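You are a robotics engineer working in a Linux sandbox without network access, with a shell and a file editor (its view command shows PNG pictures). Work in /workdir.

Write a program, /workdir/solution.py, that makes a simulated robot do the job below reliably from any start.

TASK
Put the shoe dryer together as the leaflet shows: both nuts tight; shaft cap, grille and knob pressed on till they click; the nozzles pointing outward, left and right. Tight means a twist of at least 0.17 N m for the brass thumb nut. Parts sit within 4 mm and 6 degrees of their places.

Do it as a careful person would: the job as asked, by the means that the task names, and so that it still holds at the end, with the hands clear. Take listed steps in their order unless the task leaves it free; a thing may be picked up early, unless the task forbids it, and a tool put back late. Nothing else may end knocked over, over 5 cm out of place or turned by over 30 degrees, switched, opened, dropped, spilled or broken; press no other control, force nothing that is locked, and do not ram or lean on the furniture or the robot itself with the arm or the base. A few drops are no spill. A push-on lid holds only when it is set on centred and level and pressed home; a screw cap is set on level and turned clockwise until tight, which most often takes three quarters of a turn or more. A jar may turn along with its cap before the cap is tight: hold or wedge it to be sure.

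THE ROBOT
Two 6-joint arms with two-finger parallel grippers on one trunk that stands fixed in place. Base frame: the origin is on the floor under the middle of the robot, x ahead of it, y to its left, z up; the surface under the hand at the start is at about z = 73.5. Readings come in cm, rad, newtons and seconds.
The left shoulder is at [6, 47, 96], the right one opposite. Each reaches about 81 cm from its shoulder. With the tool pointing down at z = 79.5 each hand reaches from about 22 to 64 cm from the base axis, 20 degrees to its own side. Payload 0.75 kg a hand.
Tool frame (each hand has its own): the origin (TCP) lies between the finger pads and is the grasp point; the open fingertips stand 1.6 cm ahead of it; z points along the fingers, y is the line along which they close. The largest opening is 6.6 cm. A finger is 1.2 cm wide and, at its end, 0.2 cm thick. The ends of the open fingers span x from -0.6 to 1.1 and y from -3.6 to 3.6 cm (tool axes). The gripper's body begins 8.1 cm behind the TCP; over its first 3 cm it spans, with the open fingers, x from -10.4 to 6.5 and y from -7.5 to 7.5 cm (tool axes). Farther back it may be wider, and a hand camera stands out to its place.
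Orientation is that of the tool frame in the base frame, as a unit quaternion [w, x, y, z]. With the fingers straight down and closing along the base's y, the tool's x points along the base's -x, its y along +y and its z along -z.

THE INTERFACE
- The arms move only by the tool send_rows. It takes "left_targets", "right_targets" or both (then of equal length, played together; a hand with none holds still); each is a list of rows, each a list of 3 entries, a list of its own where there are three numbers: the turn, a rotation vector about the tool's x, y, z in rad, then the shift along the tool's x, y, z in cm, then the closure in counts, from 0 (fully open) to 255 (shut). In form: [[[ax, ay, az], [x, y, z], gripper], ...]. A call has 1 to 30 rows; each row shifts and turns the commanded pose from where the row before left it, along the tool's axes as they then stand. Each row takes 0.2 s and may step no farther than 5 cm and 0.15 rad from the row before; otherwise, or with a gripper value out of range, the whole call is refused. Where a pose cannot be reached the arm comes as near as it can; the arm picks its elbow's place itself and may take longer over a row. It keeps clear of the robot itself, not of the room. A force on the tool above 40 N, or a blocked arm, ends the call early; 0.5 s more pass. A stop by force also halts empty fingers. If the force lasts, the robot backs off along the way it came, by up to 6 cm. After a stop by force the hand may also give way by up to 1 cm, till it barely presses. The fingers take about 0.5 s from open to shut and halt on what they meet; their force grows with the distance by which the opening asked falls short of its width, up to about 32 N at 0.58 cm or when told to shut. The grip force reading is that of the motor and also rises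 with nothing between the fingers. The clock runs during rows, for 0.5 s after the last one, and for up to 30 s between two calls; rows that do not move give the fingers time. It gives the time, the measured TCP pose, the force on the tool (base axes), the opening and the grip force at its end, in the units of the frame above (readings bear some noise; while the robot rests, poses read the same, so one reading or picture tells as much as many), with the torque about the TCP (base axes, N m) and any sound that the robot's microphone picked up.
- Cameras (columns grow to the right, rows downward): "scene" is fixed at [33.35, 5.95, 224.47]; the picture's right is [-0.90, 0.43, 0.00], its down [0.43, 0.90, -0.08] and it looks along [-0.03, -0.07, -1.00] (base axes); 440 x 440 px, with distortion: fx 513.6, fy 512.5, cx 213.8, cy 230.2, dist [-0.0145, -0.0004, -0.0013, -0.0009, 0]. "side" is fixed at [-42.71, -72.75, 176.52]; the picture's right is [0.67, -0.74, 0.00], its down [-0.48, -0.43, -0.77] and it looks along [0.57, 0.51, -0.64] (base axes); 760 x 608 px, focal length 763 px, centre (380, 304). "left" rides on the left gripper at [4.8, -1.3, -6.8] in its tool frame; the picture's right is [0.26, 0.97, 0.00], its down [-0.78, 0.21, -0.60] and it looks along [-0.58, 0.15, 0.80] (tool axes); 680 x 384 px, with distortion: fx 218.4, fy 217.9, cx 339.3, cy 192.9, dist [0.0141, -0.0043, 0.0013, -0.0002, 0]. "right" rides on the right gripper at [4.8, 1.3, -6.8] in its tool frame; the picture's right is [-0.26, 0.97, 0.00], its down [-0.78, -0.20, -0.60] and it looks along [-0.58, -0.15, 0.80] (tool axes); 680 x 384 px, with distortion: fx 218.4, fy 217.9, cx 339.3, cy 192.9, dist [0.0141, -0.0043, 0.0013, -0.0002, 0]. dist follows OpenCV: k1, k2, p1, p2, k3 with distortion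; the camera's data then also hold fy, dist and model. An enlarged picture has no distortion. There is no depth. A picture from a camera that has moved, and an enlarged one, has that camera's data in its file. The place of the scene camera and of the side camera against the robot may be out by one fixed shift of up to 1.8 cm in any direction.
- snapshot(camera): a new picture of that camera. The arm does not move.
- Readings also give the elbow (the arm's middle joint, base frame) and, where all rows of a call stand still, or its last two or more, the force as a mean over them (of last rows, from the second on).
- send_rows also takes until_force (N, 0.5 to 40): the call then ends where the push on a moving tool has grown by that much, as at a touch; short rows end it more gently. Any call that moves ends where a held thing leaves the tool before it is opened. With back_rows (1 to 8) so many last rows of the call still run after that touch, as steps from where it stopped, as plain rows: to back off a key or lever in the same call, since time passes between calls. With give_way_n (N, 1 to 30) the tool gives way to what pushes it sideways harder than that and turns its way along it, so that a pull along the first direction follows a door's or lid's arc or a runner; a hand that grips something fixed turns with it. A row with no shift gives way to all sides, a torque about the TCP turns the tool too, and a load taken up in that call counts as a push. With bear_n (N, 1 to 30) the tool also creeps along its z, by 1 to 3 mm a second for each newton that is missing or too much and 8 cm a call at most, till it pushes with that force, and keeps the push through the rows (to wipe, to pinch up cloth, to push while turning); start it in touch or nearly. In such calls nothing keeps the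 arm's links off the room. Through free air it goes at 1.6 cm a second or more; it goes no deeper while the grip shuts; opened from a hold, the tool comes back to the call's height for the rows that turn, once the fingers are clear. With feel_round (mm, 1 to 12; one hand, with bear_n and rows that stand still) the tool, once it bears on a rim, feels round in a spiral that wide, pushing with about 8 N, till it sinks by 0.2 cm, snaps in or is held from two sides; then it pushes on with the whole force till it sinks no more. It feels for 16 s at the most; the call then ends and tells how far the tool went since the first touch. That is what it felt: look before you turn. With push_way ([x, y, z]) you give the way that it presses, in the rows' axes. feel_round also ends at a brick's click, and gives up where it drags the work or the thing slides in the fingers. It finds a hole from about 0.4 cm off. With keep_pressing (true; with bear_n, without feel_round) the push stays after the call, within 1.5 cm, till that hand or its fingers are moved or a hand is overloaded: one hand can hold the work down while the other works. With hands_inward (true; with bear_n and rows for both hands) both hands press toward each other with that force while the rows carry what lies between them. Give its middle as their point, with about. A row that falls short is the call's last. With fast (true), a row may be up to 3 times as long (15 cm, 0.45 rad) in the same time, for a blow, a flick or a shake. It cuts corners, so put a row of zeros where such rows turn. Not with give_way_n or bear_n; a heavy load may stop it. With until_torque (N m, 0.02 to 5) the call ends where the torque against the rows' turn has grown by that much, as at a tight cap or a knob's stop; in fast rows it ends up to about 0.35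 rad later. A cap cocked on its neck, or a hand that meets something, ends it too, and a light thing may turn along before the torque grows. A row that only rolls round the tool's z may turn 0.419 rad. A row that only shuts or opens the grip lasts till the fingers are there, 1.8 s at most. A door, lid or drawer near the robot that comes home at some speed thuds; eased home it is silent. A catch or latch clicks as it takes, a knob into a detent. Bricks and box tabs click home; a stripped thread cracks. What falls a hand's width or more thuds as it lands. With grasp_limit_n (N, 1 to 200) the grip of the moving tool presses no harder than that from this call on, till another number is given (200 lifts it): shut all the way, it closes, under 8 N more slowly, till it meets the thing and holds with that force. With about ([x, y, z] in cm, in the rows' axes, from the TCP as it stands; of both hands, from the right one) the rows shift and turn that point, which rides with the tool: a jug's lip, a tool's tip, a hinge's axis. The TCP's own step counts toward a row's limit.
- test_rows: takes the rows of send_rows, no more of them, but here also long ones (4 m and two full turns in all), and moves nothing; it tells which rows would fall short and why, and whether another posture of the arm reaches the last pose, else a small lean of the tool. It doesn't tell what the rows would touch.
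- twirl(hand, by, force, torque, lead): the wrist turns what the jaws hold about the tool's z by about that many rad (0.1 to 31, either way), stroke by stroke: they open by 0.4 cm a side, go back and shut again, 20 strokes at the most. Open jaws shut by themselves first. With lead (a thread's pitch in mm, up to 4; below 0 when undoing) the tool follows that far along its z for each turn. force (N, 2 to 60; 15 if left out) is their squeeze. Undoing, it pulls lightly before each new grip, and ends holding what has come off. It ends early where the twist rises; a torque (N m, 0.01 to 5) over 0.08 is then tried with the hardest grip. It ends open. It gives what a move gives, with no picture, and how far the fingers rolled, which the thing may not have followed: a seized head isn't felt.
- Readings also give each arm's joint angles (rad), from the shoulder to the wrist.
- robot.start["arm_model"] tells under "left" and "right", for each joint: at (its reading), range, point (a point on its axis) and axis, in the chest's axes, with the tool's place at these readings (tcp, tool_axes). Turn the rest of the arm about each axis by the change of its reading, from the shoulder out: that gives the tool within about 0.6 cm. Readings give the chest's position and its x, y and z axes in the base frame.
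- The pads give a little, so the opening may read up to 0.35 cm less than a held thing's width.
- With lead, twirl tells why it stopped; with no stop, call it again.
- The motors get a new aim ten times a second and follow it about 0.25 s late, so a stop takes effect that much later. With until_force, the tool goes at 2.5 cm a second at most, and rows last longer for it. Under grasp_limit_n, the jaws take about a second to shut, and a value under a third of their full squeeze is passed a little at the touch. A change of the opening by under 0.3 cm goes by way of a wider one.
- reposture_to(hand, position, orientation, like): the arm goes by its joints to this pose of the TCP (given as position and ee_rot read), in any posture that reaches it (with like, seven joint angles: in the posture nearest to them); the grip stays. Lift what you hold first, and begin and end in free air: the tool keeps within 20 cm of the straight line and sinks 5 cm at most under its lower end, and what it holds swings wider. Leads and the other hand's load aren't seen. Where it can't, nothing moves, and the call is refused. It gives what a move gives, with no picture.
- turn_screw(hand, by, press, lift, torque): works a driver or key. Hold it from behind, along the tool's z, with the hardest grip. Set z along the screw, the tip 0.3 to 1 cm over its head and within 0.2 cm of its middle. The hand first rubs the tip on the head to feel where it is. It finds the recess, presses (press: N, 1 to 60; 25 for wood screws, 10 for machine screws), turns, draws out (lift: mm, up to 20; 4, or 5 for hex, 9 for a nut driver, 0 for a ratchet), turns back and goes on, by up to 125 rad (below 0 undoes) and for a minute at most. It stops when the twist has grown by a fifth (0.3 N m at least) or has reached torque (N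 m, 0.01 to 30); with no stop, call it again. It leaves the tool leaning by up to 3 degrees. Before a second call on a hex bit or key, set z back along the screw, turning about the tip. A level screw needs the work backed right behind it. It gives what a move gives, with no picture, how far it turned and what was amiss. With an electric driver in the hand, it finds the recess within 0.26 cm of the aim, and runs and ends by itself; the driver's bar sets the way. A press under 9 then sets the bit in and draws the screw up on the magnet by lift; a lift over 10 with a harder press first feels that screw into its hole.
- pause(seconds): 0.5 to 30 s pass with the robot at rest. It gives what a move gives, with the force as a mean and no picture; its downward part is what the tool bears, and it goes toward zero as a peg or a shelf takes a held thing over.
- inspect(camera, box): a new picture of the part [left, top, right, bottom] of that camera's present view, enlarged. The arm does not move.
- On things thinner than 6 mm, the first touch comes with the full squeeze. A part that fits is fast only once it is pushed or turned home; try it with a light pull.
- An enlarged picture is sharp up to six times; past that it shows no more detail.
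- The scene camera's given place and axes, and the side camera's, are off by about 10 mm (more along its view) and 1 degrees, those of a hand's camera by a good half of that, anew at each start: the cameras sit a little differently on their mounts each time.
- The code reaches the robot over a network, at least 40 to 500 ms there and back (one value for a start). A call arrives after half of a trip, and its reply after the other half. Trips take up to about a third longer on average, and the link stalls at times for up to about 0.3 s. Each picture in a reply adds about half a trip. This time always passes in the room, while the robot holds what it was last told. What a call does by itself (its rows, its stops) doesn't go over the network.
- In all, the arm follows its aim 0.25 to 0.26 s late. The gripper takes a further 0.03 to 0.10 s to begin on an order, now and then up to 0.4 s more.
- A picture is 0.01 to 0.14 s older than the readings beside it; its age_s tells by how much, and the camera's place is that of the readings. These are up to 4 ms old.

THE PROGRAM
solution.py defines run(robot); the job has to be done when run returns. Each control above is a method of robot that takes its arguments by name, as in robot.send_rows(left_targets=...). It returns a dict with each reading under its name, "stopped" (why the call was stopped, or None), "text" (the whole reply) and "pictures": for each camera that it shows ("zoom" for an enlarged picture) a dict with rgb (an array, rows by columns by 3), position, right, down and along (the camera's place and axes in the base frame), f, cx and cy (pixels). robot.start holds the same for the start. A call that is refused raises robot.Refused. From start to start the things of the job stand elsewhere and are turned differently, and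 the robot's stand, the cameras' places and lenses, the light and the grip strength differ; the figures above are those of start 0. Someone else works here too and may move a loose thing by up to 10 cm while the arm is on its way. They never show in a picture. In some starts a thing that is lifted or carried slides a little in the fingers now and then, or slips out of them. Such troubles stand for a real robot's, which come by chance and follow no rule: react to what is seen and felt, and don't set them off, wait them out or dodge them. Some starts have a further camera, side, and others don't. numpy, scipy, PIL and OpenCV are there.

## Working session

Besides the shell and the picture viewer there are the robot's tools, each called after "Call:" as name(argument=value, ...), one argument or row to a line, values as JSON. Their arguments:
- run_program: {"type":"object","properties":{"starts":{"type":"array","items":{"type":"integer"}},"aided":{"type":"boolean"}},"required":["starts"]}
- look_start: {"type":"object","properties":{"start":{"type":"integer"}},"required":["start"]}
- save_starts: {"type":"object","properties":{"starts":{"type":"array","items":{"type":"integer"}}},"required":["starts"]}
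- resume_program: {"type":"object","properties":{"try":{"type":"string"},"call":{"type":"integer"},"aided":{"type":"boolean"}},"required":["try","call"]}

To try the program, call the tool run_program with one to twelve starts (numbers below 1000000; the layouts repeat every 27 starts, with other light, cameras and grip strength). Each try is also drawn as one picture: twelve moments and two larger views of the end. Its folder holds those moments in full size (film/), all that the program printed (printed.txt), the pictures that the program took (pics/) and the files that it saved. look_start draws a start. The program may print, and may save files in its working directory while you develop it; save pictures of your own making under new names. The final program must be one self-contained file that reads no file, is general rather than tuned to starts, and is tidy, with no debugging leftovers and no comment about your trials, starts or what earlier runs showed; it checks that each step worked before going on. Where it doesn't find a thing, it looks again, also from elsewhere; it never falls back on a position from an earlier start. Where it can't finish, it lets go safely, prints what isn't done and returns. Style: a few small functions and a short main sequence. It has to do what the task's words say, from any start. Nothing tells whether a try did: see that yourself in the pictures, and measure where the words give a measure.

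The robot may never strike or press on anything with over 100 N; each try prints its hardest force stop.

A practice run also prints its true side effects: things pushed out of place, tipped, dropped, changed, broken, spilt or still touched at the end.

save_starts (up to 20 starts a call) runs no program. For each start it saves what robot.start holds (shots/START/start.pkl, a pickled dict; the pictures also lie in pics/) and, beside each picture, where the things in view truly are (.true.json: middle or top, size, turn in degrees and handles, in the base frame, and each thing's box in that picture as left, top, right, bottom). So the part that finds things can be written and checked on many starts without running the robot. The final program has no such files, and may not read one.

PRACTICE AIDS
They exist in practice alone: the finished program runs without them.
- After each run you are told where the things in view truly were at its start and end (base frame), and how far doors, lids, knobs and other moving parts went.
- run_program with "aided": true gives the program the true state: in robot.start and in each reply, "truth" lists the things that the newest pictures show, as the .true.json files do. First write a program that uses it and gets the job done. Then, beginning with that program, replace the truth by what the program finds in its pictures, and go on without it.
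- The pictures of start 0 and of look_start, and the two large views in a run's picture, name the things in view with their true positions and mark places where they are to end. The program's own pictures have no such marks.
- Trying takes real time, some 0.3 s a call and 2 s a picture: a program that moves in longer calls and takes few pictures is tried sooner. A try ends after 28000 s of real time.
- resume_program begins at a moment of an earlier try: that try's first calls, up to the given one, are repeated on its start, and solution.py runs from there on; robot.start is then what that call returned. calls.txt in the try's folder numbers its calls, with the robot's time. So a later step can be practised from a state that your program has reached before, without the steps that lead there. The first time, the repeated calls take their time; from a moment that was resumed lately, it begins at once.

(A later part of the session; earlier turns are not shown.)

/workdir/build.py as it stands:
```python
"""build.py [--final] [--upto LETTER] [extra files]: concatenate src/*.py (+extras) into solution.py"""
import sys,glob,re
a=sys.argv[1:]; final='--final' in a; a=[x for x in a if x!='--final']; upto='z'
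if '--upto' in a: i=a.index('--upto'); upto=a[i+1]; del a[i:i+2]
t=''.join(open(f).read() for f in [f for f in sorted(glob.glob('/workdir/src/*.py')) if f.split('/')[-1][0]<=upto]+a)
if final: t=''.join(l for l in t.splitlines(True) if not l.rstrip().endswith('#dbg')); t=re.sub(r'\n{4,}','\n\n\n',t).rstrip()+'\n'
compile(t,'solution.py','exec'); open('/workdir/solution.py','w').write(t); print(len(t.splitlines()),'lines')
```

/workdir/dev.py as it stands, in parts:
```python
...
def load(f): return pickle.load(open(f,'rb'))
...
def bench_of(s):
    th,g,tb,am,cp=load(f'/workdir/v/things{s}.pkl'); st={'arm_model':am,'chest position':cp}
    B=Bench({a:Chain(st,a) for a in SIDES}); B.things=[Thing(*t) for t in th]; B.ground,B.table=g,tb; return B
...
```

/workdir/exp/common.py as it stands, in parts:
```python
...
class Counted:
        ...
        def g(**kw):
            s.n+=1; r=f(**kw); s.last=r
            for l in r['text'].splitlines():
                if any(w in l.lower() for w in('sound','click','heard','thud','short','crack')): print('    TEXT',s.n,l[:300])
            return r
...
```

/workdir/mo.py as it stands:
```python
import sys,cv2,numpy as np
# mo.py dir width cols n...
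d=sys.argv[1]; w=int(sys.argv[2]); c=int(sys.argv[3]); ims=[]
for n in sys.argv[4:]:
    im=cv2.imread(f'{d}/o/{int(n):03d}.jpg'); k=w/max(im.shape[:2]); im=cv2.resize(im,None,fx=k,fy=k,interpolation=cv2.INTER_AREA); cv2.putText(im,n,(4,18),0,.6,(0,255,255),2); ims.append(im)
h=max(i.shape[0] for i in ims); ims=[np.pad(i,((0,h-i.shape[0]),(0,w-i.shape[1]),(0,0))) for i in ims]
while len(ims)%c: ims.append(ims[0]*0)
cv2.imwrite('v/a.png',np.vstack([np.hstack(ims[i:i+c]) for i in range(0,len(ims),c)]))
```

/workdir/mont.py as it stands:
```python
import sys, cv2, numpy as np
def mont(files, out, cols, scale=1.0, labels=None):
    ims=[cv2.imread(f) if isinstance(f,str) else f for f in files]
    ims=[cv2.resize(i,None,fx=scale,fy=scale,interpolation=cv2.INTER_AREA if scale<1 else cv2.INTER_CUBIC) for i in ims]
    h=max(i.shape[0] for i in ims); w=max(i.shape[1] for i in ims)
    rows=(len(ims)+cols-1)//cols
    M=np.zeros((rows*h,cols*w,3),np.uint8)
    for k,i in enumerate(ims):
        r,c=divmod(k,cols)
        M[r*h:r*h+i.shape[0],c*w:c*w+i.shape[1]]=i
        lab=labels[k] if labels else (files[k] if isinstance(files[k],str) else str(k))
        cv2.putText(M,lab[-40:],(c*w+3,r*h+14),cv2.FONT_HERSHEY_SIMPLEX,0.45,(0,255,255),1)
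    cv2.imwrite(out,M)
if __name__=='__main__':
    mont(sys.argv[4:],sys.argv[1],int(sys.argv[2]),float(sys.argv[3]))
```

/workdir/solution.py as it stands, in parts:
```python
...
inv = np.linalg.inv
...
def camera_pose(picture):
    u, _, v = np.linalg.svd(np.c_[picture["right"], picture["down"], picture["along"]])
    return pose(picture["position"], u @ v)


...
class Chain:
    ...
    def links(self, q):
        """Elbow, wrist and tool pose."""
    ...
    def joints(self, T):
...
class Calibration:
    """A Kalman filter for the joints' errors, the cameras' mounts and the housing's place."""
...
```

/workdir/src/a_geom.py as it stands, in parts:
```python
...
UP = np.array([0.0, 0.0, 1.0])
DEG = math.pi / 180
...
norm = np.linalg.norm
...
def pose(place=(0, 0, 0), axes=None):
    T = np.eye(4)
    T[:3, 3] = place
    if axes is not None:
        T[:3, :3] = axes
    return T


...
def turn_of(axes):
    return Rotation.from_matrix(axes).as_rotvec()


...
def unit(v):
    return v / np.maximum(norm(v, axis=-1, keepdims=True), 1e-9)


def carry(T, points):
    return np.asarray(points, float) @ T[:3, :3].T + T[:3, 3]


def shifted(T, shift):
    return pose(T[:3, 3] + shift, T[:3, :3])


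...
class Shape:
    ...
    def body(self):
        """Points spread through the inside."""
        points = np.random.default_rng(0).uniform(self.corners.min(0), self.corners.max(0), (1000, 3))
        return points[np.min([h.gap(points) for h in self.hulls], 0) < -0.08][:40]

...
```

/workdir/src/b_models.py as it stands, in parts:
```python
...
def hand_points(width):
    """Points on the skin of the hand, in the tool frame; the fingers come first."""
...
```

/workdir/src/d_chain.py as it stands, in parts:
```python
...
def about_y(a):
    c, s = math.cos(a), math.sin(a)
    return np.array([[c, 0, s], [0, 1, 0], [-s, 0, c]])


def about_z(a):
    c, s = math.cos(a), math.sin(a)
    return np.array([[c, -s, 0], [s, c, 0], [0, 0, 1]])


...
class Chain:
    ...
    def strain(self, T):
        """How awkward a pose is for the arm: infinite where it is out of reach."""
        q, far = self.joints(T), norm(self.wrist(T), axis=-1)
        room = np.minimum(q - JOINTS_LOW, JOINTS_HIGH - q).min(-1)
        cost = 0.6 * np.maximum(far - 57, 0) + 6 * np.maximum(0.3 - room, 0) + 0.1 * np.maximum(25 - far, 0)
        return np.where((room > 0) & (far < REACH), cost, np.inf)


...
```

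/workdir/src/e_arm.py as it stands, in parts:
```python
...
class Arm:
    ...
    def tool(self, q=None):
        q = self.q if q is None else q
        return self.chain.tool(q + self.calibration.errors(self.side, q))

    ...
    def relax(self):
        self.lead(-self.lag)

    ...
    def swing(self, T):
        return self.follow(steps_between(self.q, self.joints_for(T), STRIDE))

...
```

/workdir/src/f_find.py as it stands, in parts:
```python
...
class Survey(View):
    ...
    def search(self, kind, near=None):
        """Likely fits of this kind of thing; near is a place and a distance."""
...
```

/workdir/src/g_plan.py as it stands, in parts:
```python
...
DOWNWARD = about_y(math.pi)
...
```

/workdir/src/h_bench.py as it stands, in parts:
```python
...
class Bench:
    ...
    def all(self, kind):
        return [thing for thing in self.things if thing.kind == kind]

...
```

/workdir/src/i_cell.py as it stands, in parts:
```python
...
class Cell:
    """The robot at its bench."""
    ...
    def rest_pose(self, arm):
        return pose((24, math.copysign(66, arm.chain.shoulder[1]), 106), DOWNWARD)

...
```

View /workdir/runs/020_start19/film.png

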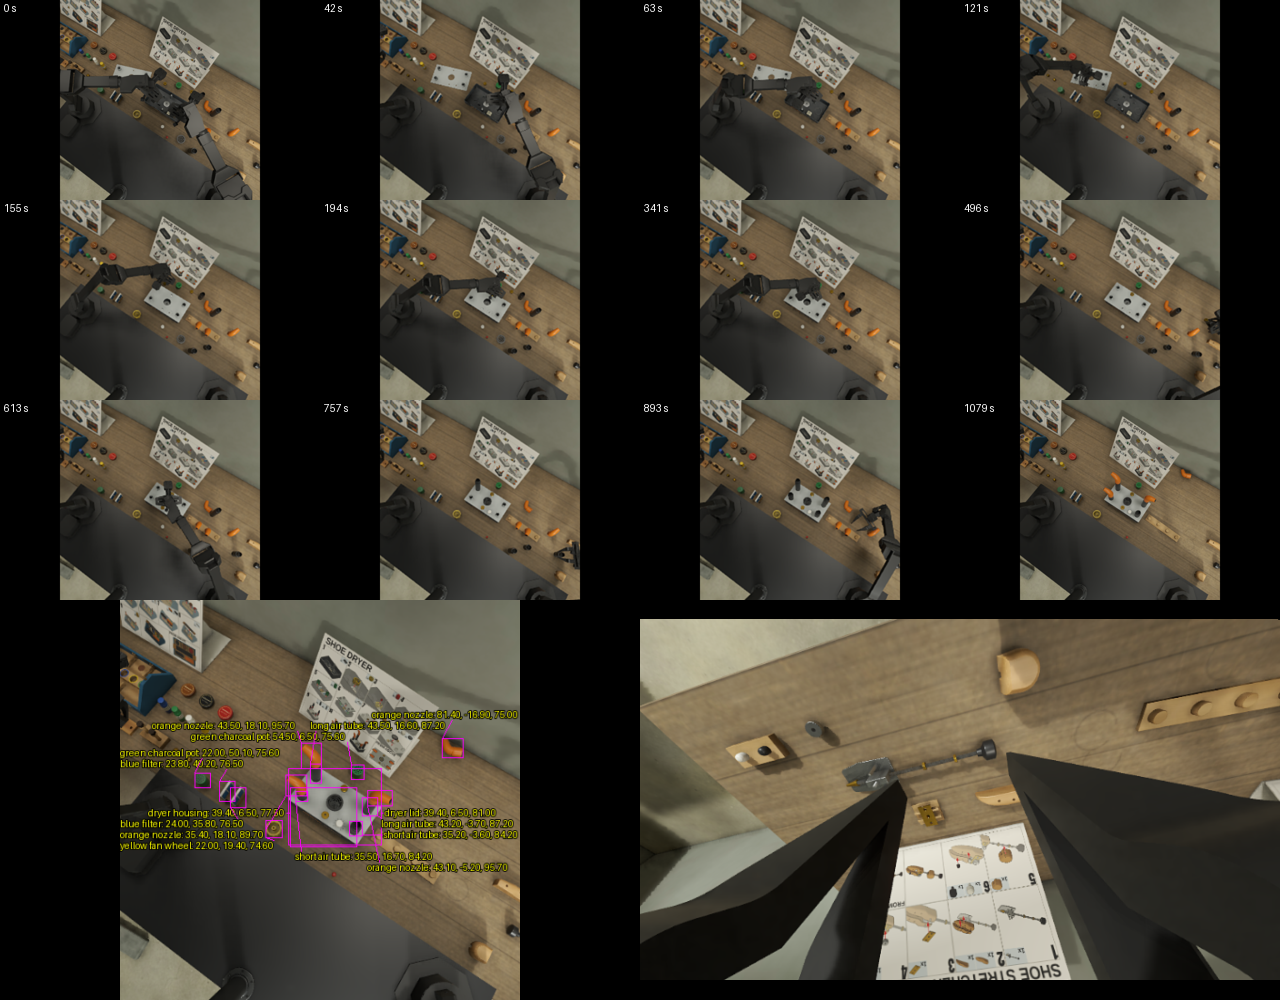

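```bash
cd /workdir; tail -42 runs/020_start19/log.txt | cut -c1-260; grep -n -B8 -m1 "do not get round" runs/020_start9/log.txt | cut -c1-150; grep -n -B6 -m2 "do not get round" runs/020_start7/log.txt | cut -c1-150
```

```text
MOVE nozzle right True 9.4 [ 51.57 -19.54  76.31] [ 0.13 -0.22 -0.97] [35.37 -3.62 86.3 ]
  travel right [ 50.97 -18.53  81.78] risk 1.1 20
  track nozzle 0.65 132 [-0.65 -1.14 -0.58] [ 2.72 -5.43  0.08]
     [o160]
  track nozzle 0.68 100 [0.08 0.01 0.1 ] [-3.62 -2.88  0.76]
     [o161]
   ease 1.09 left 0.24 [-5.3 -3.4  2.9] None
  at pick [-0.12  0.12  0.18]
  hold 0.71 67 3.18 [ 0.01  0.08 -0.04  0.16 -0.87 -0.43]
     [o162]
  travel right [34.62 -3.45 92.6 ] risk 2.1 60
  housing 0.35 64 [-0.5  -0.32 -0.21] [ 0.19 -0.05  0.17]
     [o163]
  hold 0.68 67 3.18 [ 0.01 -0.   -0.    0.08 -0.35  0.17]
     [o164]
  seat 0.49 204 [-0.1  -0.24 -0.01] load off [-0.07  0.28  5.23 -0.43 -0.85  0.65]
     [o165]
  hold 0.67 67 3.18 [-0.02  0.01 -0.    0.03  0.65 -0.29]
     [o166]
  seat 0.58 157 [-0.04 -0.22 -0.02] load off [ 0.05 -0.01  2.71 -0.43 -0.69  0.16]
     [o167]
      0 [ 0.05 -0.01] 0.71 [-0.1 -3.4  2.3] [ 0.43  0.69 -0.16]
      1 [ 0.03 -0.02] 0.52 [ 0.1 -3.   1.4] [ 0.35  0.71 -0.25]
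      2 [0.08 0.05] 0.27 [-0.5 -5.   2.1] [ 0.22  0.4  -0.01]
      3 [0.03 0.03] 0.15 [-0.4 -3.   1.4] [0.05 0.34 0.16]
      4 [0.02 0.  ] 0.1 [ 0.  -1.5  1.9] [-0.1   0.37  0.16]
      5 [ 0.05 -0.01] 0.1 [-1.3 -3.   1.6] [-0.1   0.37  0.16]
      6 [ 0.04 -0.06] -0.18 [ 0.  -3.5  0.3] [0.11 0.18 0.23]
      7 [0.05 0.04] -0.34 [-0.7 -0.9  0.3] [ 0.06 -0.14  0.07]
   ease 2.16 left 0.13 [1.4 0.1 0.2] stopped in row 5 (right hand): the force
   ease 0.13 left 0.12 [ 0.5  4.2 -2. ] None
  hold 0.64 67 3.18 [-0.02 -0.01  0.01 -0.2  -0.08 -0.17]
     [o168]
  seat 0.61 83 [-0.14 -0.25 -0.01] load off [ 0.21  0.08 -0.58 -0.41  0.48 -0.23]
     [o169]
    TEXT 545 right hand out of reach, approached as far as the arm can: row 2 (row 2: the arm would meet the robot's body; short by 0.9 cm and 0.0 rad)
  track nozzle 0.74 83 [-0.12 -0.05  0.09] [-0.31  1.41 -3.85]
     [o170]
  FINAL nozzle True [ 0.09  0.03 -0.49 -0.71  1.9  -4.08]
== done nozzle 3 call 546 None
  travel right [ 24. -66. 106.] risk 151.7 49
    TEXT 547 heard: thud, thud
374-== done nut 1 call 319 None
375-MOVE grille right True 3.5 [ 61.76 -20.41  75.66] [ 0.24  0.11 -0.97] [36.31  2.05 79.82]
376-  travel right [ 60.96 -20.76  79.92] risk 0.9 26
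377-  track grille 0.78 424 [-0.05  0.12  0.4 ] [ 0.1  -0.28 -0.14]
378-     [o057]
379-  track grille 0.76 425 [-0.04 -0.04 -0.18] [-0.05  0.08  0.08]
380-     [o058]
381-   ease 2.06 left 1.36 [-5.3 -2.2  0.9] None
382:Trouble: the fingers do not get round the grille
1267-  travel right [ 64.14 -42.38  81.23] risk 1.1 28
1268-  track nozzle 0.7 144 [-0.16 -0.11  0.3 ] [ 1.04  1.77 -3.86]
1269-     [o188]
1270-  track nozzle 0.71 143 [ 0.03  0.03 -0.06] [0.3  0.12 0.08]
1271-     [o189]
1272-   ease 1.81 left 1.09 [-6.3  0.   1.4] None
1273:Trouble: the fingers do not get round the nozzle
--
1287-  travel right [ 64.01 -42.12  81.14] risk 0.9 25
1288-  track nozzle 0.7 146 [-0.09 -0.1   0.32] [ 0.38  1.76 -3.72]
1289-     [o190]
1290-  track nozzle 0.71 144 [ 0.04 -0.04  0.01] [0.36 0.03 0.03]
1291-     [o191]
1292-   ease 1.71 left 0.98 [-6.2  0.   1.5] None
1293:Trouble: the fingers do not get round the nozzle
```

```bash
cd /workdir; ls runs/020_start19/pics | tail -8; tail -8 runs/020_start19/calls.txt; python - <<'E'
import json,glob,gzip,pickle,numpy as np
exec(open('solution.py').read().split('import pickle,sys,os')[0])
np.set_printoptions(precision=2,suppress=True)
st=pickle.load(gzip.open('runs/020_start19/st_survey.pkl')); cal=Calibration(st['start'])
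for f in sorted(glob.glob('runs/020_start19/pics/*.json'))[-4:]:
    j=json.load(open(f)); T=camera_pose(j)@inv(cal.mounts['right']); ch=cal.chains['right']; q=ch.joints(T)
    print(f,T[:3,3],T[:3,2],T[:3,0],q,ch.links(q)[:2])
E
rm -f v/a.png; python mo.py runs/020_start19 520 3 163 168 170
```

```text
570_zoom.json
570_zoom.png
572_zoom.json
572_zoom.png
582_zoom.json
582_zoom.png
586_zoom.json
586_zoom.png
541 1063.7 s send_rows
542 1063.8 s inspect
543 1065.0 s send_rows
544 1066.2 s send_rows
545 1067.3 s send_rows
546 1067.4 s inspect
547 1074.8 s send_rows
548 1079.2 s send_rows
runs/020_start19/pics/570_zoom.json [33.78 -2.47 92.51] [ 0.97 -0.24  0.02] [-0.02 -0.01  1.  ] [ 1.4   0.87  1.38 -1.54  1.64 -0.88] (array([ 10.48, -20.66, 110.89]), array([14.4 ,  2.38, 92.07]))
runs/020_start19/pics/572_zoom.json [33.98 -2.77 90.05] [ 0.97 -0.25  0.  ] [-0.01 -0.02  1.  ] [ 1.4   0.91  1.37 -1.52  1.63 -0.84] (array([ 10.73, -20.05, 109.69]), array([14.65,  2.27, 90.03]))
runs/020_start19/pics/582_zoom.json [34.07 -2.75 86.83] [ 0.97 -0.26 -0.01] [ 0.01 -0.02  1.  ] [ 1.4   0.99  1.34 -1.5   1.62 -0.8 ] (array([ 10.95, -19.14, 107.62]), array([14.77,  2.42, 87.1 ]))
runs/020_start19/pics/586_zoom.json [33.45 -2.61 86.71] [ 0.97 -0.26 -0.01] [ 0.01 -0.02  1.  ] [ 1.41  0.99  1.34 -1.49  1.63 -0.79] (array([ 10.6 , -19.04, 107.53]), array([14.15,  2.55, 86.99]))
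```

View /workdir/v/a.png

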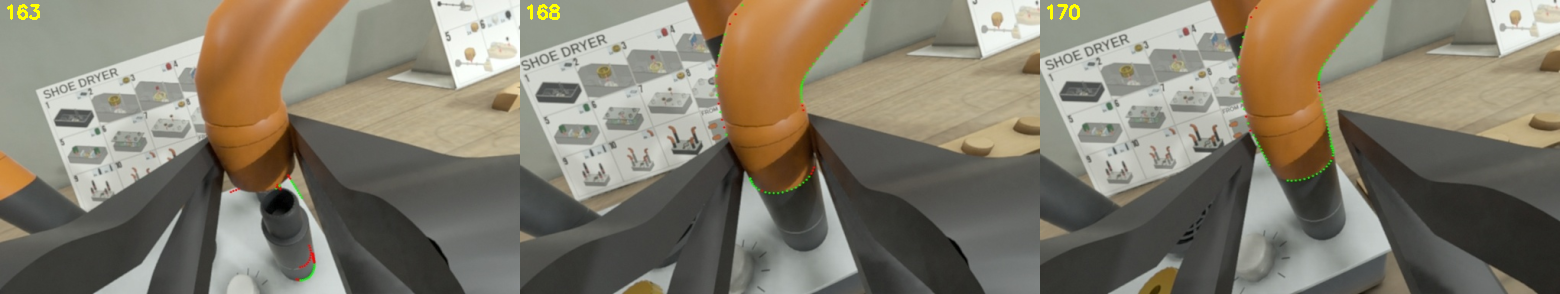

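```bash
cd /workdir
cat > exp/body.py <<'E'
@logged
def run(robot):
    cell=Cell(robot); rng=np.random.default_rng(0); out=[]
    for arm in cell.arms.values():
        arm.swing(shifted(arm.tool(), 6 * UP)); arm.swing(cell.rest_pose(arm))
    arm=cell.arms['right']; arm.swing(pose((35,-25,105),DOWNWARD)); arm.relax(); here=arm.chain.tool(arm.q); n=0
    while n<170:
        lean=rng.choice([0,0,15,30,45,60,75,90]); way=rng.uniform(110,250); 
        R=about_z(way*DEG)@about_y(lean*DEG)@about_z(rng.uniform(0,6.28))@DOWNWARD
        end=pose((rng.uniform(14,22)+14*math.sin(lean*DEG),rng.uniform(-32,12),rng.uniform(74.5,78)+lean/9*rng.uniform(0,1)),R)
        d=UP if n%2 else unit(np.array([1,0,0.0])); path=[shifted(end,d*k*0.5) for k in range(28,-1,-1)]
        if not np.isfinite(arm.chain.strain(np.array(path))).all(): continue
        rows=[];last=here
        for T in path:
            s=inv(last)@T; last=T; rows.append([turn_of(s[:3,:3]).tolist(),s[:3,3].tolist(),70])
        try: r=robot.test_rows(right_targets=rows)
        except robot.Refused as e: print('refused',e); n+=1; continue
        out.append((np.array(path),r['text'])); n+=1
        if n<8: print(r['text'][:500])
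    pickle.dump(out,open('body.pkl','wb'))
E
python build.py exp/common.py exp/body.py; cat t20.py; cat t18.py | head -30; ls v | head -80 | tr '\n' ' '
```

```text
1952 lines
from dev import *
def lean(T): return math.acos(-T[2,2])/DEG
def sim(s):
    B=bench_of(s); t0=time.process_time(); H=B.housing.T; site=B.best_site(); txt=f'{s}: H({H[0,3]:.0f},{H[1,3]:.0f})->({site[0,3]:.0f},{site[1,3]:.0f}) h={B.handiness(site):.0f} [{time.process_time()-t0:.0f}s]'; n=0
    if site is not H:
        B.reserved=B.swept(site)
        for k in range(10):
            way=[t for t in B.loose() if B.in_path(site,carry(t.T,t.shape.corners))]
            if not way: break
            m=cheapest(B.aside(t,[]) for t in way)
            if m.thing is None or m.cost==np.inf: txt+=' CANNOT CLEAR '+str([t.kind for t in way]); break
            m.thing.T=m.goal; txt+=f' ~{m.thing.kind}'; n+=1
        m=B.tugs(site,B.terrain()); txt+=f' tug {m.side[0]}{m.cost:.0f} |'; B.housing.T=site; B.reserved=[]
    for name,slots in SLOTS.items():
        for slot in sorted(slots,key=lambda sl:-norm((B.housing.T@sl.place)[:2,3]-(6,-47))//8*100+sl.place[2,3]):
            if not B.loose(slot.kind): txt+=' none:'+slot.kind; continue
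            for k in range(6):
                m=B.next_move(slot)
                if m.cost==np.inf: txt+=f' FAIL:{slot.kind}'; t=B.loose(slot.kind)[0]; t.slot=slot; t.T=B.housing.T@slot.place; break
                m.thing.T=m.goal
                if m.final: m.thing.slot=slot; txt+=f' {m.side[0]}{lean(m.pick):.0f}'+(f'(c{m.cost:.0f})' if m.cost>12 else ''); break
                txt+=f' ~{m.thing.kind}'; n+=1
            else: txt+=' LOOP:'+slot.kind
    print(txt,f'extra={n} {time.process_time()-t0:.0f}s',flush=True)
for s in sys.argv[1:]: sim(int(s))
from dev import *
import io,contextlib
for s in map(int,sys.argv[1:]):
    d=survey(s); m=merge(d['tiles']); tr=truths(d['truth']); cal=Calibration(d['start'])
    V=Survey(m,campose(m),PLATFORM.hulls); buf=io.StringIO()
    with contextlib.redirect_stdout(buf):
        fix=[T for k,T,t in tr if k=='housing'][0]@inv(V.take('housing',1)[0])
        V=Survey(m,fix@campose(m),PLATFORM.hulls); V.edge=V.table_edge(); B=Bench(cal.chains)
        for kind in KINDS:
            B.things+=[Thing(kind,T) for T in V.take(kind,KINDS[kind].count)]
            if kind=='lid': V.claim_backdrop()
    B.furnish(); V.claim([h for t in B.all('stand') for h in t.hulls()])
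    ground,table=V.clutter(B.grid)
    pickle.dump(([(t.kind,t.T) for t in B.things],ground,table,d['start']['arm_model'],d['start']['chest position']),open(f'v/things{s}.pkl','wb'))
    print(s,len(B.things),[l.split()[-5] if 0 else ' '.join(l.split()[1:3]) for l in buf.getvalue().splitlines() if l.split()[1] in('nut','knob','rack')],[k for k in KINDS if len(B.all(k))<KINDS[k].count],flush=True)
a.png b.png c.png s0.jpg s1.jpg s10.jpg s11.jpg s12.jpg s13.jpg s14.jpg s15.jpg s16.jpg s17.jpg s18.jpg s19.jpg s2.jpg s20.jpg s21.jpg s22.jpg s23.jpg s24.jpg s25.jpg s26.jpg s3.jpg s4.jpg s5.jpg s6.jpg s7.jpg s8.jpg s9.jpg things0.pkl things1.pkl things10.pkl things11.pkl things12.pkl things13.pkl things14.pkl things15.pkl things16.pkl things17.pkl things18.pkl things19.pkl things2.pkl things20.pkl things21.pkl things22.pkl things23.pkl things24.pkl things25.pkl things26.pkl things3.pkl things4.pkl things5.pkl things6.pkl things7.pkl things8.pkl things9.pkl 
```

Call:
run_program(
  starts=[19],
)

```text
start 19: the program ran to its end; ended at 45 s after 177 calls; force stops 0; side effects: none; picture: runs/021_start19/film.png
truly, at the start (base frame, cm): dryer housing middle [39.0, 6.5, 77.5], turned -90.0 degrees; yellow fan wheel middle [22.0, 19.4, 74.6], turned 95.0 degrees; blue filter middle [23.8, 40.2, 76.5], turned 3.0 degrees; green charcoal pot middle [22.0, 50.1, 75.6], turned 126.0 degrees; blue filter middle [24.0, 35.8, 76.5], turned 3.0 degrees; green charcoal pot middle [54.5, 6.5, 75.6], turned -73.0 degrees; dryer lid middle [42.3, 38.9, 74.8], turned -71.0 degrees; long air tube middle [50.2, -23.3, 80.6], turned 29.0 degrees; orange nozzle middle [53.0, -17.9, 75.0], turned -11.0 degrees; long air tube middle [21.3, -23.0, 80.6],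 turned 34.0 degrees; orange nozzle middle [37.3, -18.6, 77.9], turned 176.0 degrees; short air tube middle [28.6, -30.4, 77.6], turned -152.0 degrees; orange nozzle middle [36.8, -25.6, 77.9], turned 176.0 degrees; short air tube middle [56.2, -10.5, 77.6], turned -103.0 degrees; orange nozzle middle [46.2, -39.9, 77.1], turned -20.0 degrees; red shaft cap middle [20.3, -5.8, 74.2], turned 94.0 degrees
truly, at the end (base frame, cm): dryer housing middle [39.0, 6.5, 77.5], turned -90.0 degrees; yellow fan wheel middle [22.0, 19.4, 74.6], turned 95.0 degrees; blue filter middle [23.8, 40.2, 76.5], turned 3.0 degrees; green charcoal pot middle [22.0, 50.1, 75.6], turned 126.0 degrees; blue filter middle [24.0, 35.8, 76.5], turned 3.0 degrees; green charcoal pot middle [54.5, 6.5, 75.6], turned -73.0 degrees; dryer lid middle [42.3, 38.9, 74.8], turned -71.0 degrees; long air tube middle [50.2, -23.3, 80.6], turned 29.0 degrees; orange nozzle middle [53.0, -17.9, 75.0], turned -11.0 degrees; long air tube middle [21.3, -23.0, 80.6], turned 34.0 degrees; orange nozzle middle [37.3, -18.6, 77.9], turned 176.0 degrees; short air tube middle [28.6, -30.4, 77.6], turned -152.0 degrees; orange nozzle middle [36.8, -25.6, 77.9], turned 176.0 degrees; short air tube middle [56.2, -10.5, 77.6], turned -103.0 degrees; orange nozzle middle [46.2, -39.9, 77.1], turned -20.0 degrees; red shaft cap middle [20.3, -5.8, 74.2], turned 94.0 degrees
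```

```bash
cd /workdir; head -12 runs/021_start19/log.txt | cut -c1-400; cat dev.py; python - <<'E'
from dev import *
import re,collections
out=pickle.load(open('runs/021_start19/body.pkl','rb')); print(len(out))
print(collections.Counter(re.sub(r'[\d.]+','#',t)[:110] for p,t in out).most_common(8))
E
```

```text
right hand would fall short: row 25, 26, 27, 28, 29 (row 25: the arm would meet the robot's body; short by 0.8 cm and 0.0 rad; no clear posture reaches the last pose from here; it does with the tool turned by [-0.209, 0.471, 0.0] rad about the base axes)
right hand would fall short: row 17, 18, 19, 20, 21, 22, 23, 24, 25, 26, 27, 28, 29 (row 17: the arm would meet the robot's body; short by 0.7 cm and 0.0 rad; no clear posture reaches the last pose from here)
right hand would fall short: row 29 (row 29: the arm would meet the robot's body; short by 0.4 cm and 0.0 rad; no clear posture reaches the last pose from here; it does with the tool turned by [0.07, 0.07, -0.244] rad about the base axes)
right hand would fall short: row 22, 23, 24, 25, 26, 27, 28, 29 (row 22: the arm would meet the robot's body; short by 0.3 cm and 0.0 rad; no clear posture reaches the last pose from here; it does with the tool turned by [-0.052, 0.471, -0.209] rad about the base axes)
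right hand would fall short: row 27, 28, 29 (row 27: the arm would meet the robot's body; short by 0.6 cm and 0.0 rad; no clear posture reaches the last pose from here; it does with the tool turned by [0.017, 0.262, 0.0] rad about the base axes)
right hand would fall short: row 16, 17, 18, 19, 20, 21, 22, 23, 24, 25, 26, 27, 28, 29 (row 16: the arm would meet the robot's body; short by 0.8 cm and 0.0 rad; no clear posture reaches the last pose from here)
right hand would fall short: row 1, 2, 3, 4, 5, 6, 7, 8, 16, 17, 18, 19, 20, 21, 22, 23, 24, 25, 26, 27, 28, 29 (row 1: joint 6 at its end (1 is at the shoulder); short by 8.1 cm and 0.838 rad; no clear posture reaches the last pose from here; it does with the tool turned by [-0.157, 0.192, -0.087] rad about the base axes)
import sys,pickle,glob,time,os
sys.path.insert(0,'/workdir')
from mont import mont
PAR={}
def P(n,v): return PAR.setdefault(n,v)
for f in sorted(glob.glob('/workdir/src/[a-y]_*.py')): exec(compile(open(f).read(),f,'exec'))
np.set_printoptions(precision=2,suppress=True,linewidth=200)
def quat(q): return Rotation.from_quat([q[1],q[2],q[3],q[0]]).as_matrix()
def campose(p):
    u,_,v=np.linalg.svd(np.c_[p['right'],p['down'],p['along']]); return pose(p['position'],u@v)
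def load(f): return pickle.load(open(f,'rb'))
def overlay(view,shape,T,col=(0,255,0),im=None,gamma=0.7):
    if im is None: im=(255*(view.rgb[:,:,::-1]/255.)**gamma).astype('u1').copy()
    rows=view.visible(shape,T,3000)
    if len(rows):
        _,at,n=view.project(rows,T); d,s=view.nearest_edges(at,n,rows[:,6],3)
        for a,dd,ss in zip(at,d,s): cv2.circle(im,tuple(np.round(a*4).astype(int)),3,col if abs(dd)<1.5 and ss>.25 else (0,0,255),-1,cv2.LINE_AA,2)
    return im
def merge(tiles,k=3):
    f=tiles[0]['f']; n=440*k
    cx=max(t['cx'] for t in tiles); cy=max(t['cy'] for t in tiles); rgb=np.zeros((n,n,3),'u1')
    for t in tiles:
        s=f/t['f']; M=np.array([[s,0,cx-s*t['cx']],[0,s,cy-s*t['cy']]])
        cv2.warpAffine(t['rgb'],M,(n,n),rgb,cv2.INTER_LINEAR,cv2.BORDER_TRANSPARENT)
    return dict(tiles[0],rgb=rgb,f=f,cx=cx,cy=cy)
import json
def pic(f):
    p=json.load(open(f[:-4]+'.json')); p={k:(np.array(v) if isinstance(v,list) else v) for k,v in p.items()}; p['rgb']=cv2.imread(f)[:,:,::-1]; return p
def survey(s): return load(glob.glob(f'/workdir/runs/01[0-2]_start{s}/survey.pkl')[0])
NAMES={'dryer housing':'housing','dryer lid':'lid','yellow fan wheel':'fan','red shaft cap':'cap','blue filter':'filter','green charcoal pot':'pot','long air tube':'long tube','short air tube':'short tube','orange nozzle':'nozzle'}
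def truths(tr):
    out={}
    for t in tr:
        if t['name'] not in NAMES: continue
        k=NAMES[t['name']]; T=flat(*t['centre'][:2],t['foot_top_z'][0],t.get('yaw',0)*DEG)
        if k=='nozzle' and t.get('tilt',0)<5: T=T@pose((-1.4,0,0))
        out[(k,)+tuple(np.round(t['centre'],0))]=(k,T,t)
    return list(out.values())
def scene_view(s):
    d=survey(s); m=merge(d['tiles']); V=View(m,campose(m)); tr=truths(d['truth'])
    H=[T for k,T,t in tr if k=='housing'][0]
    f=locate(SHAPES['housing'],[V],H,doubt([5,5,.01],[.01,.01,3]),6)
    return d,m,View(m,H@inv(f.T)@V.camera),tr
def rectify(V,T,x,y,k=20,grid=True):
    xs,ys=np.meshgrid(np.arange(-x,x,1/k),np.arange(y,-y,-1/k))
    at=V.pixels(carry(T,np.stack([xs,ys,0*xs],-1))).astype('f4')
    im=cv2.remap(V.rgb,at[...,0],at[...,1],cv2.INTER_CUBIC)[:,:,::-1].copy()
    if grid:
        for a in range(-x,x+1):
            for b in range(-y,y+1): cv2.circle(im,(int((a+x)*k),int((y-b)*k)),2 if a%5==0 and b%5==0 else 0,(0,255,0),-1)
    return im
def bench_of(s):
    th,g,tb,am,cp=load(f'/workdir/v/things{s}.pkl'); st={'arm_model':am,'chest position':cp}
    B=Bench({a:Chain(st,a) for a in SIDES}); B.things=[Thing(*t) for t in th]; B.ground,B.table=g,tb; return B
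def draw_bench(B,marks=()):
    top=B.terrain().levels[0]; im=cv2.applyColorMap((np.sqrt((top-TABLE).clip(0,30)/30)*255).astype('u1'),cv2.COLORMAP_JET); im[~B.table]//=2
    for T in marks: cv2.polylines(im,[Terrain.cells(carry(T,[(13.5,7.5,0),(-13.5,7.5,0),(-13.5,-7.5,0),(13.5,-7.5,0)]))[:,::-1].astype('i4')],True,(255,255,255))
    return im[::-1,::-1][40:440,100:850].copy()
170
[('right hand would fall short: row #, #, #, #, #, #, #, #, #, #, #, #, #, #, #, #, #, #, #, #, #, #, #, #, #, #,', 40), ('every row is in reach', 27), ("right hand would fall short: row #, #, #, #, #, #, #, #, #, #, #, #, # (row #: the arm would meet the robot's ", 11), ('right hand would fall short: row #, #, #, #, #, #, #, #, #, #, #, #, #, # (row #: the arm would meet the robot', 11), ("right hand would fall short: row #, #, #, #, # (row #: the arm would meet the robot's body; short by # cm and ", 7), ("right hand would fall short: row #, #, #, #, #, #, # (row #: the arm would meet the robot's body; short by # c", 7), ("right hand would fall short: row # (row #: the arm would meet the robot's body; short by # cm and # rad; no cl", 6), ("right hand would fall short: row #, #, #, #, #, #, #, # (row #: the arm would meet the robot's body; short by ", 6)]
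```

```bash
cd /workdir; cat > t21.py <<'E'
from dev import *
out=pickle.load(open('runs/021_start19/body.pkl','rb')); B=bench_of(19); ch=B.chains['right']
def gap(p,x=17.5,z=82.9):
    d=np.stack([p[...,0]-x,p[...,2]-z],-1); return norm(np.maximum(d,0),axis=-1)+np.minimum(d.max(-1),0)
rows=[]
for path,t in out:
    if 'every' in t: first=None
    else:
        m=re.search(r'short: row ([\d, ]+) \(row \d+: (.*?);',t); bad=[int(v) for v in m[1].split(',')]
        if 'body' not in m[2] or bad[0]<3: continue
        first=bad[0]-1
    T=path[-1] if first is None else path[first]
    P=hand_points(4.8); g=gap(carry(T,P)); i=g.argmin(); e,w,_=ch.links(ch.joints(T)); fa=gap(np.linspace(e,w,20)).min()
    rows.append((first is not None,g.min(),*P[i],*carry(T,P[i])[[0,2]],fa,math.acos(-T[2,2])/DEG,T[1,3]))
R=np.array(rows,float); np.set_printoptions(precision=1)
hit=R[R[:,0]==1]; ok=R[R[:,0]==0]
print(len(hit),np.quantile(hit[:,1],[0,.1,.25,.5,.75,.9,1])); print(hit[np.argsort(-hit[:,1])][:22,1:]); print(hit[np.argsort(hit[:,1])][:8,1:]); print('ok');print(ok[np.argsort(ok[:,1])][:10,1:])
E
python t21.py
```

```text
102 [-3.2 -2.  -1.3 -0.5 -0.1  0.1  0.5]
[[  0.5   1.4  -3.8  -1.   17.7  83.3  19.8   0.  -24.8]
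 [  0.4  -1.   -8.2  -8.   17.4  83.3  14.1   0.  -15.8]
 [  0.3  -0.8   3.4  -0.2  17.6  83.2  20.3  15.  -26.8]
 [  0.3   0.1   4.2  -2.   17.5  83.2  18.8  15.  -11.4]
 [  0.3  -1.5   4.2  -2.   17.1  83.2  16.9  30.  -10.3]
 [  0.2  -2.    4.6  -3.2  17.5  83.1  17.6   0.   -6.7]
 [  0.2  -1.1   3.8  -1.   17.7  82.9  19.3   0.  -19.2]
 [  0.2  -1.5   4.2  -2.   17.7  82.3  17.6  15.    9.7]
 [  0.2  -2.5  -5.1  -4.5  17.7  82.   15.5   0.    4.1]
 [  0.2   1.2   3.4  -0.2  17.7  82.6  19.9   0.  -12.3]
 [  0.1  -2.5   5.1  -4.5  17.6  81.8  15.3  15.  -26.4]
 [  0.1   3.1   5.5  -6.   17.3  83.   15.2   0.  -18.2]
 [  0.1   2.7   5.1  -4.5  17.6  82.1  15.2  30.   -2. ]
 [  0.1   2.7   5.1  -4.5  17.4  83.   15.1  30.  -17.7]
 [  0.    2.2  -4.6  -3.2  17.1  82.9  17.3  15.  -26.6]
 [  0.   -0.1  -2.6   1.6  17.4  82.9  21.7   0.  -29.6]
 [ -0.   -2.5   5.1  -4.5  17.5  81.7  14.5   0.  -14.9]
 [ -0.   -2.    4.6  -3.2  17.5  82.8  17.3  15.  -11.4]
 [ -0.   -0.3   2.8   1.1  17.5  82.8  21.2   0.  -12.3]
 [ -0.    2.7  -5.1  -4.5  17.5  82.   15.6   0.  -31.4]
 [ -0.1   3.1   5.5  -6.   17.4  82.3  14.7  15.   -0.7]
 [ -0.1   3.1  -5.5  -6.   17.4  82.8  15.    0.   -4.2]]
[[ -3.2   3.8   3.8 -24.   14.3  78.2   2.2  90.  -21.1]
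 [ -3.2 -11.    2.9 -14.5  14.3  79.2   6.6  45.  -16.5]
 [ -2.8  -3.8   3.8 -24.   14.7  79.1   1.7  90.   -2. ]
 [ -2.7 -11.    2.9 -14.5  14.8  79.3   8.8  60.   11. ]
 [ -2.7   1.3   3.8 -24.   14.5  80.2   2.   90.  -17.3]
 [ -2.6 -11.    2.9 -14.5  14.4  80.3   8.4  45.   -5.3]
 [ -2.5 -11.    2.9 -14.5  15.   79.6   7.9  45.   -3.4]
 [ -2.3 -11.    2.9 -14.5  15.1  80.6   6.4  60.  -22.5]]
ok
[[ -2.1 -11.    2.9 -14.5  15.4  80.4   9.4  60.  -14.2]
 [ -1.7   6.7  -2.7 -11.   15.8  79.5   8.1  45.    5.4]
 [ -1.5   3.    8.2 -11.   16.   78.5   8.1  45.  -12.6]
 [ -1.3   6.7  -2.7  -6.5  16.2  81.3  10.7  45.  -29.7]
 [ -1.    3.    8.2  -9.5  16.5  81.3  11.8  30.  -13.1]
 [ -0.9   3.8   3.8 -18.8  16.6  81.6   4.   75.  -25.5]
 [ -0.8   4.8  -2.7  -6.5  15.6  82.1  13.    0.  -10.2]
 [ -0.6   6.7   2.7 -11.   16.3  82.3  10.7  30.  -25.9]
 [ -0.5   1.    8.2 -11.   17.   82.2   9.1  60.  -23.6]
 [ -0.4   3.   -8.2  -9.5  17.1  82.4   7.6  60.  -11.3]]
```

```bash
cd /workdir; grep -n -B2 "Trouble: the .* not where\|did not stay" runs/020_start7/log.txt | cut -c1-120; grep -B9 -A3 "\[o140\]" runs/020_start7/log.txt | cut -c1-140; rm -f v/a.png; python mo.py runs/020_start7 390 4 55 56 123 124 139 140 141 142 143 153 154 155
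```

```text
287-  track grille 0.31 394 [-0.15  0.08 -0.03] [-0.06  0.04  0.  ]
288-     [o056]
289:Trouble: the grille is not where it was
--
1057-    ~~~~~~~~^^^^^^^^^^^^^^^^^^^^^^^^^^^^^^^^^^^^^^^^^^^^^^^^^^^^^^^^^^^^^^
1058-  File "solution.py", line 1740, in put_down
1059:    raise Trouble(f"the {thing.kind} did not stay where it was put")
1060:<run_path>.Trouble: the long tube did not stay where it was put
--
1066-  track short tube 0.33 222 [-0.02 -0.13  0.03] [ 0.1  -0.04 -0.22]
1067-     [o143]
1068:Trouble: the short tube is not where it was
      21 [0.03 0.32] 0.01 [-0.2 -0.8  5. ] [-0.11  0.03 -0.31]
      22 [0.14 0.49] 0.0 [ 2.4  6.5 10. ] [-0.72  0.07  0.33]
      23 [0.12 0.3 ] 0.01 [4.3 8.6 8.6] [-0.84  0.22  0.08]
      24 [-0.04 -0.14] -0.02 [4.3 8.4 8.9] [-0.58 -0.03  0.1 ]
      25 [-0.03 -0.18] -0.01 [1.7 2.8 6.8] [-0.58 -0.03  0.11]
      26 [ 0.02 -0.56] -0.01 [-3.3 -4.   4. ] [0.42 0.   0.26]
Trouble: the long tube does not go in
  travel right [ 29.85 -20.2   86.94] risk 0.9 26
  hold 0.56 259 3.25 [ 0.38 -0.39  0.25  0.88  2.31  1.73]
     [o140]
   ease 3.44 left 3.5 [ 0.1 -0.6  1.9] stopped in row 4 (right hand): the force
  track long tube 0.05 280 [-0.94  0.68 -0.03] [ 0.04 -0.07 -1.2 ]
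     [o141]
```

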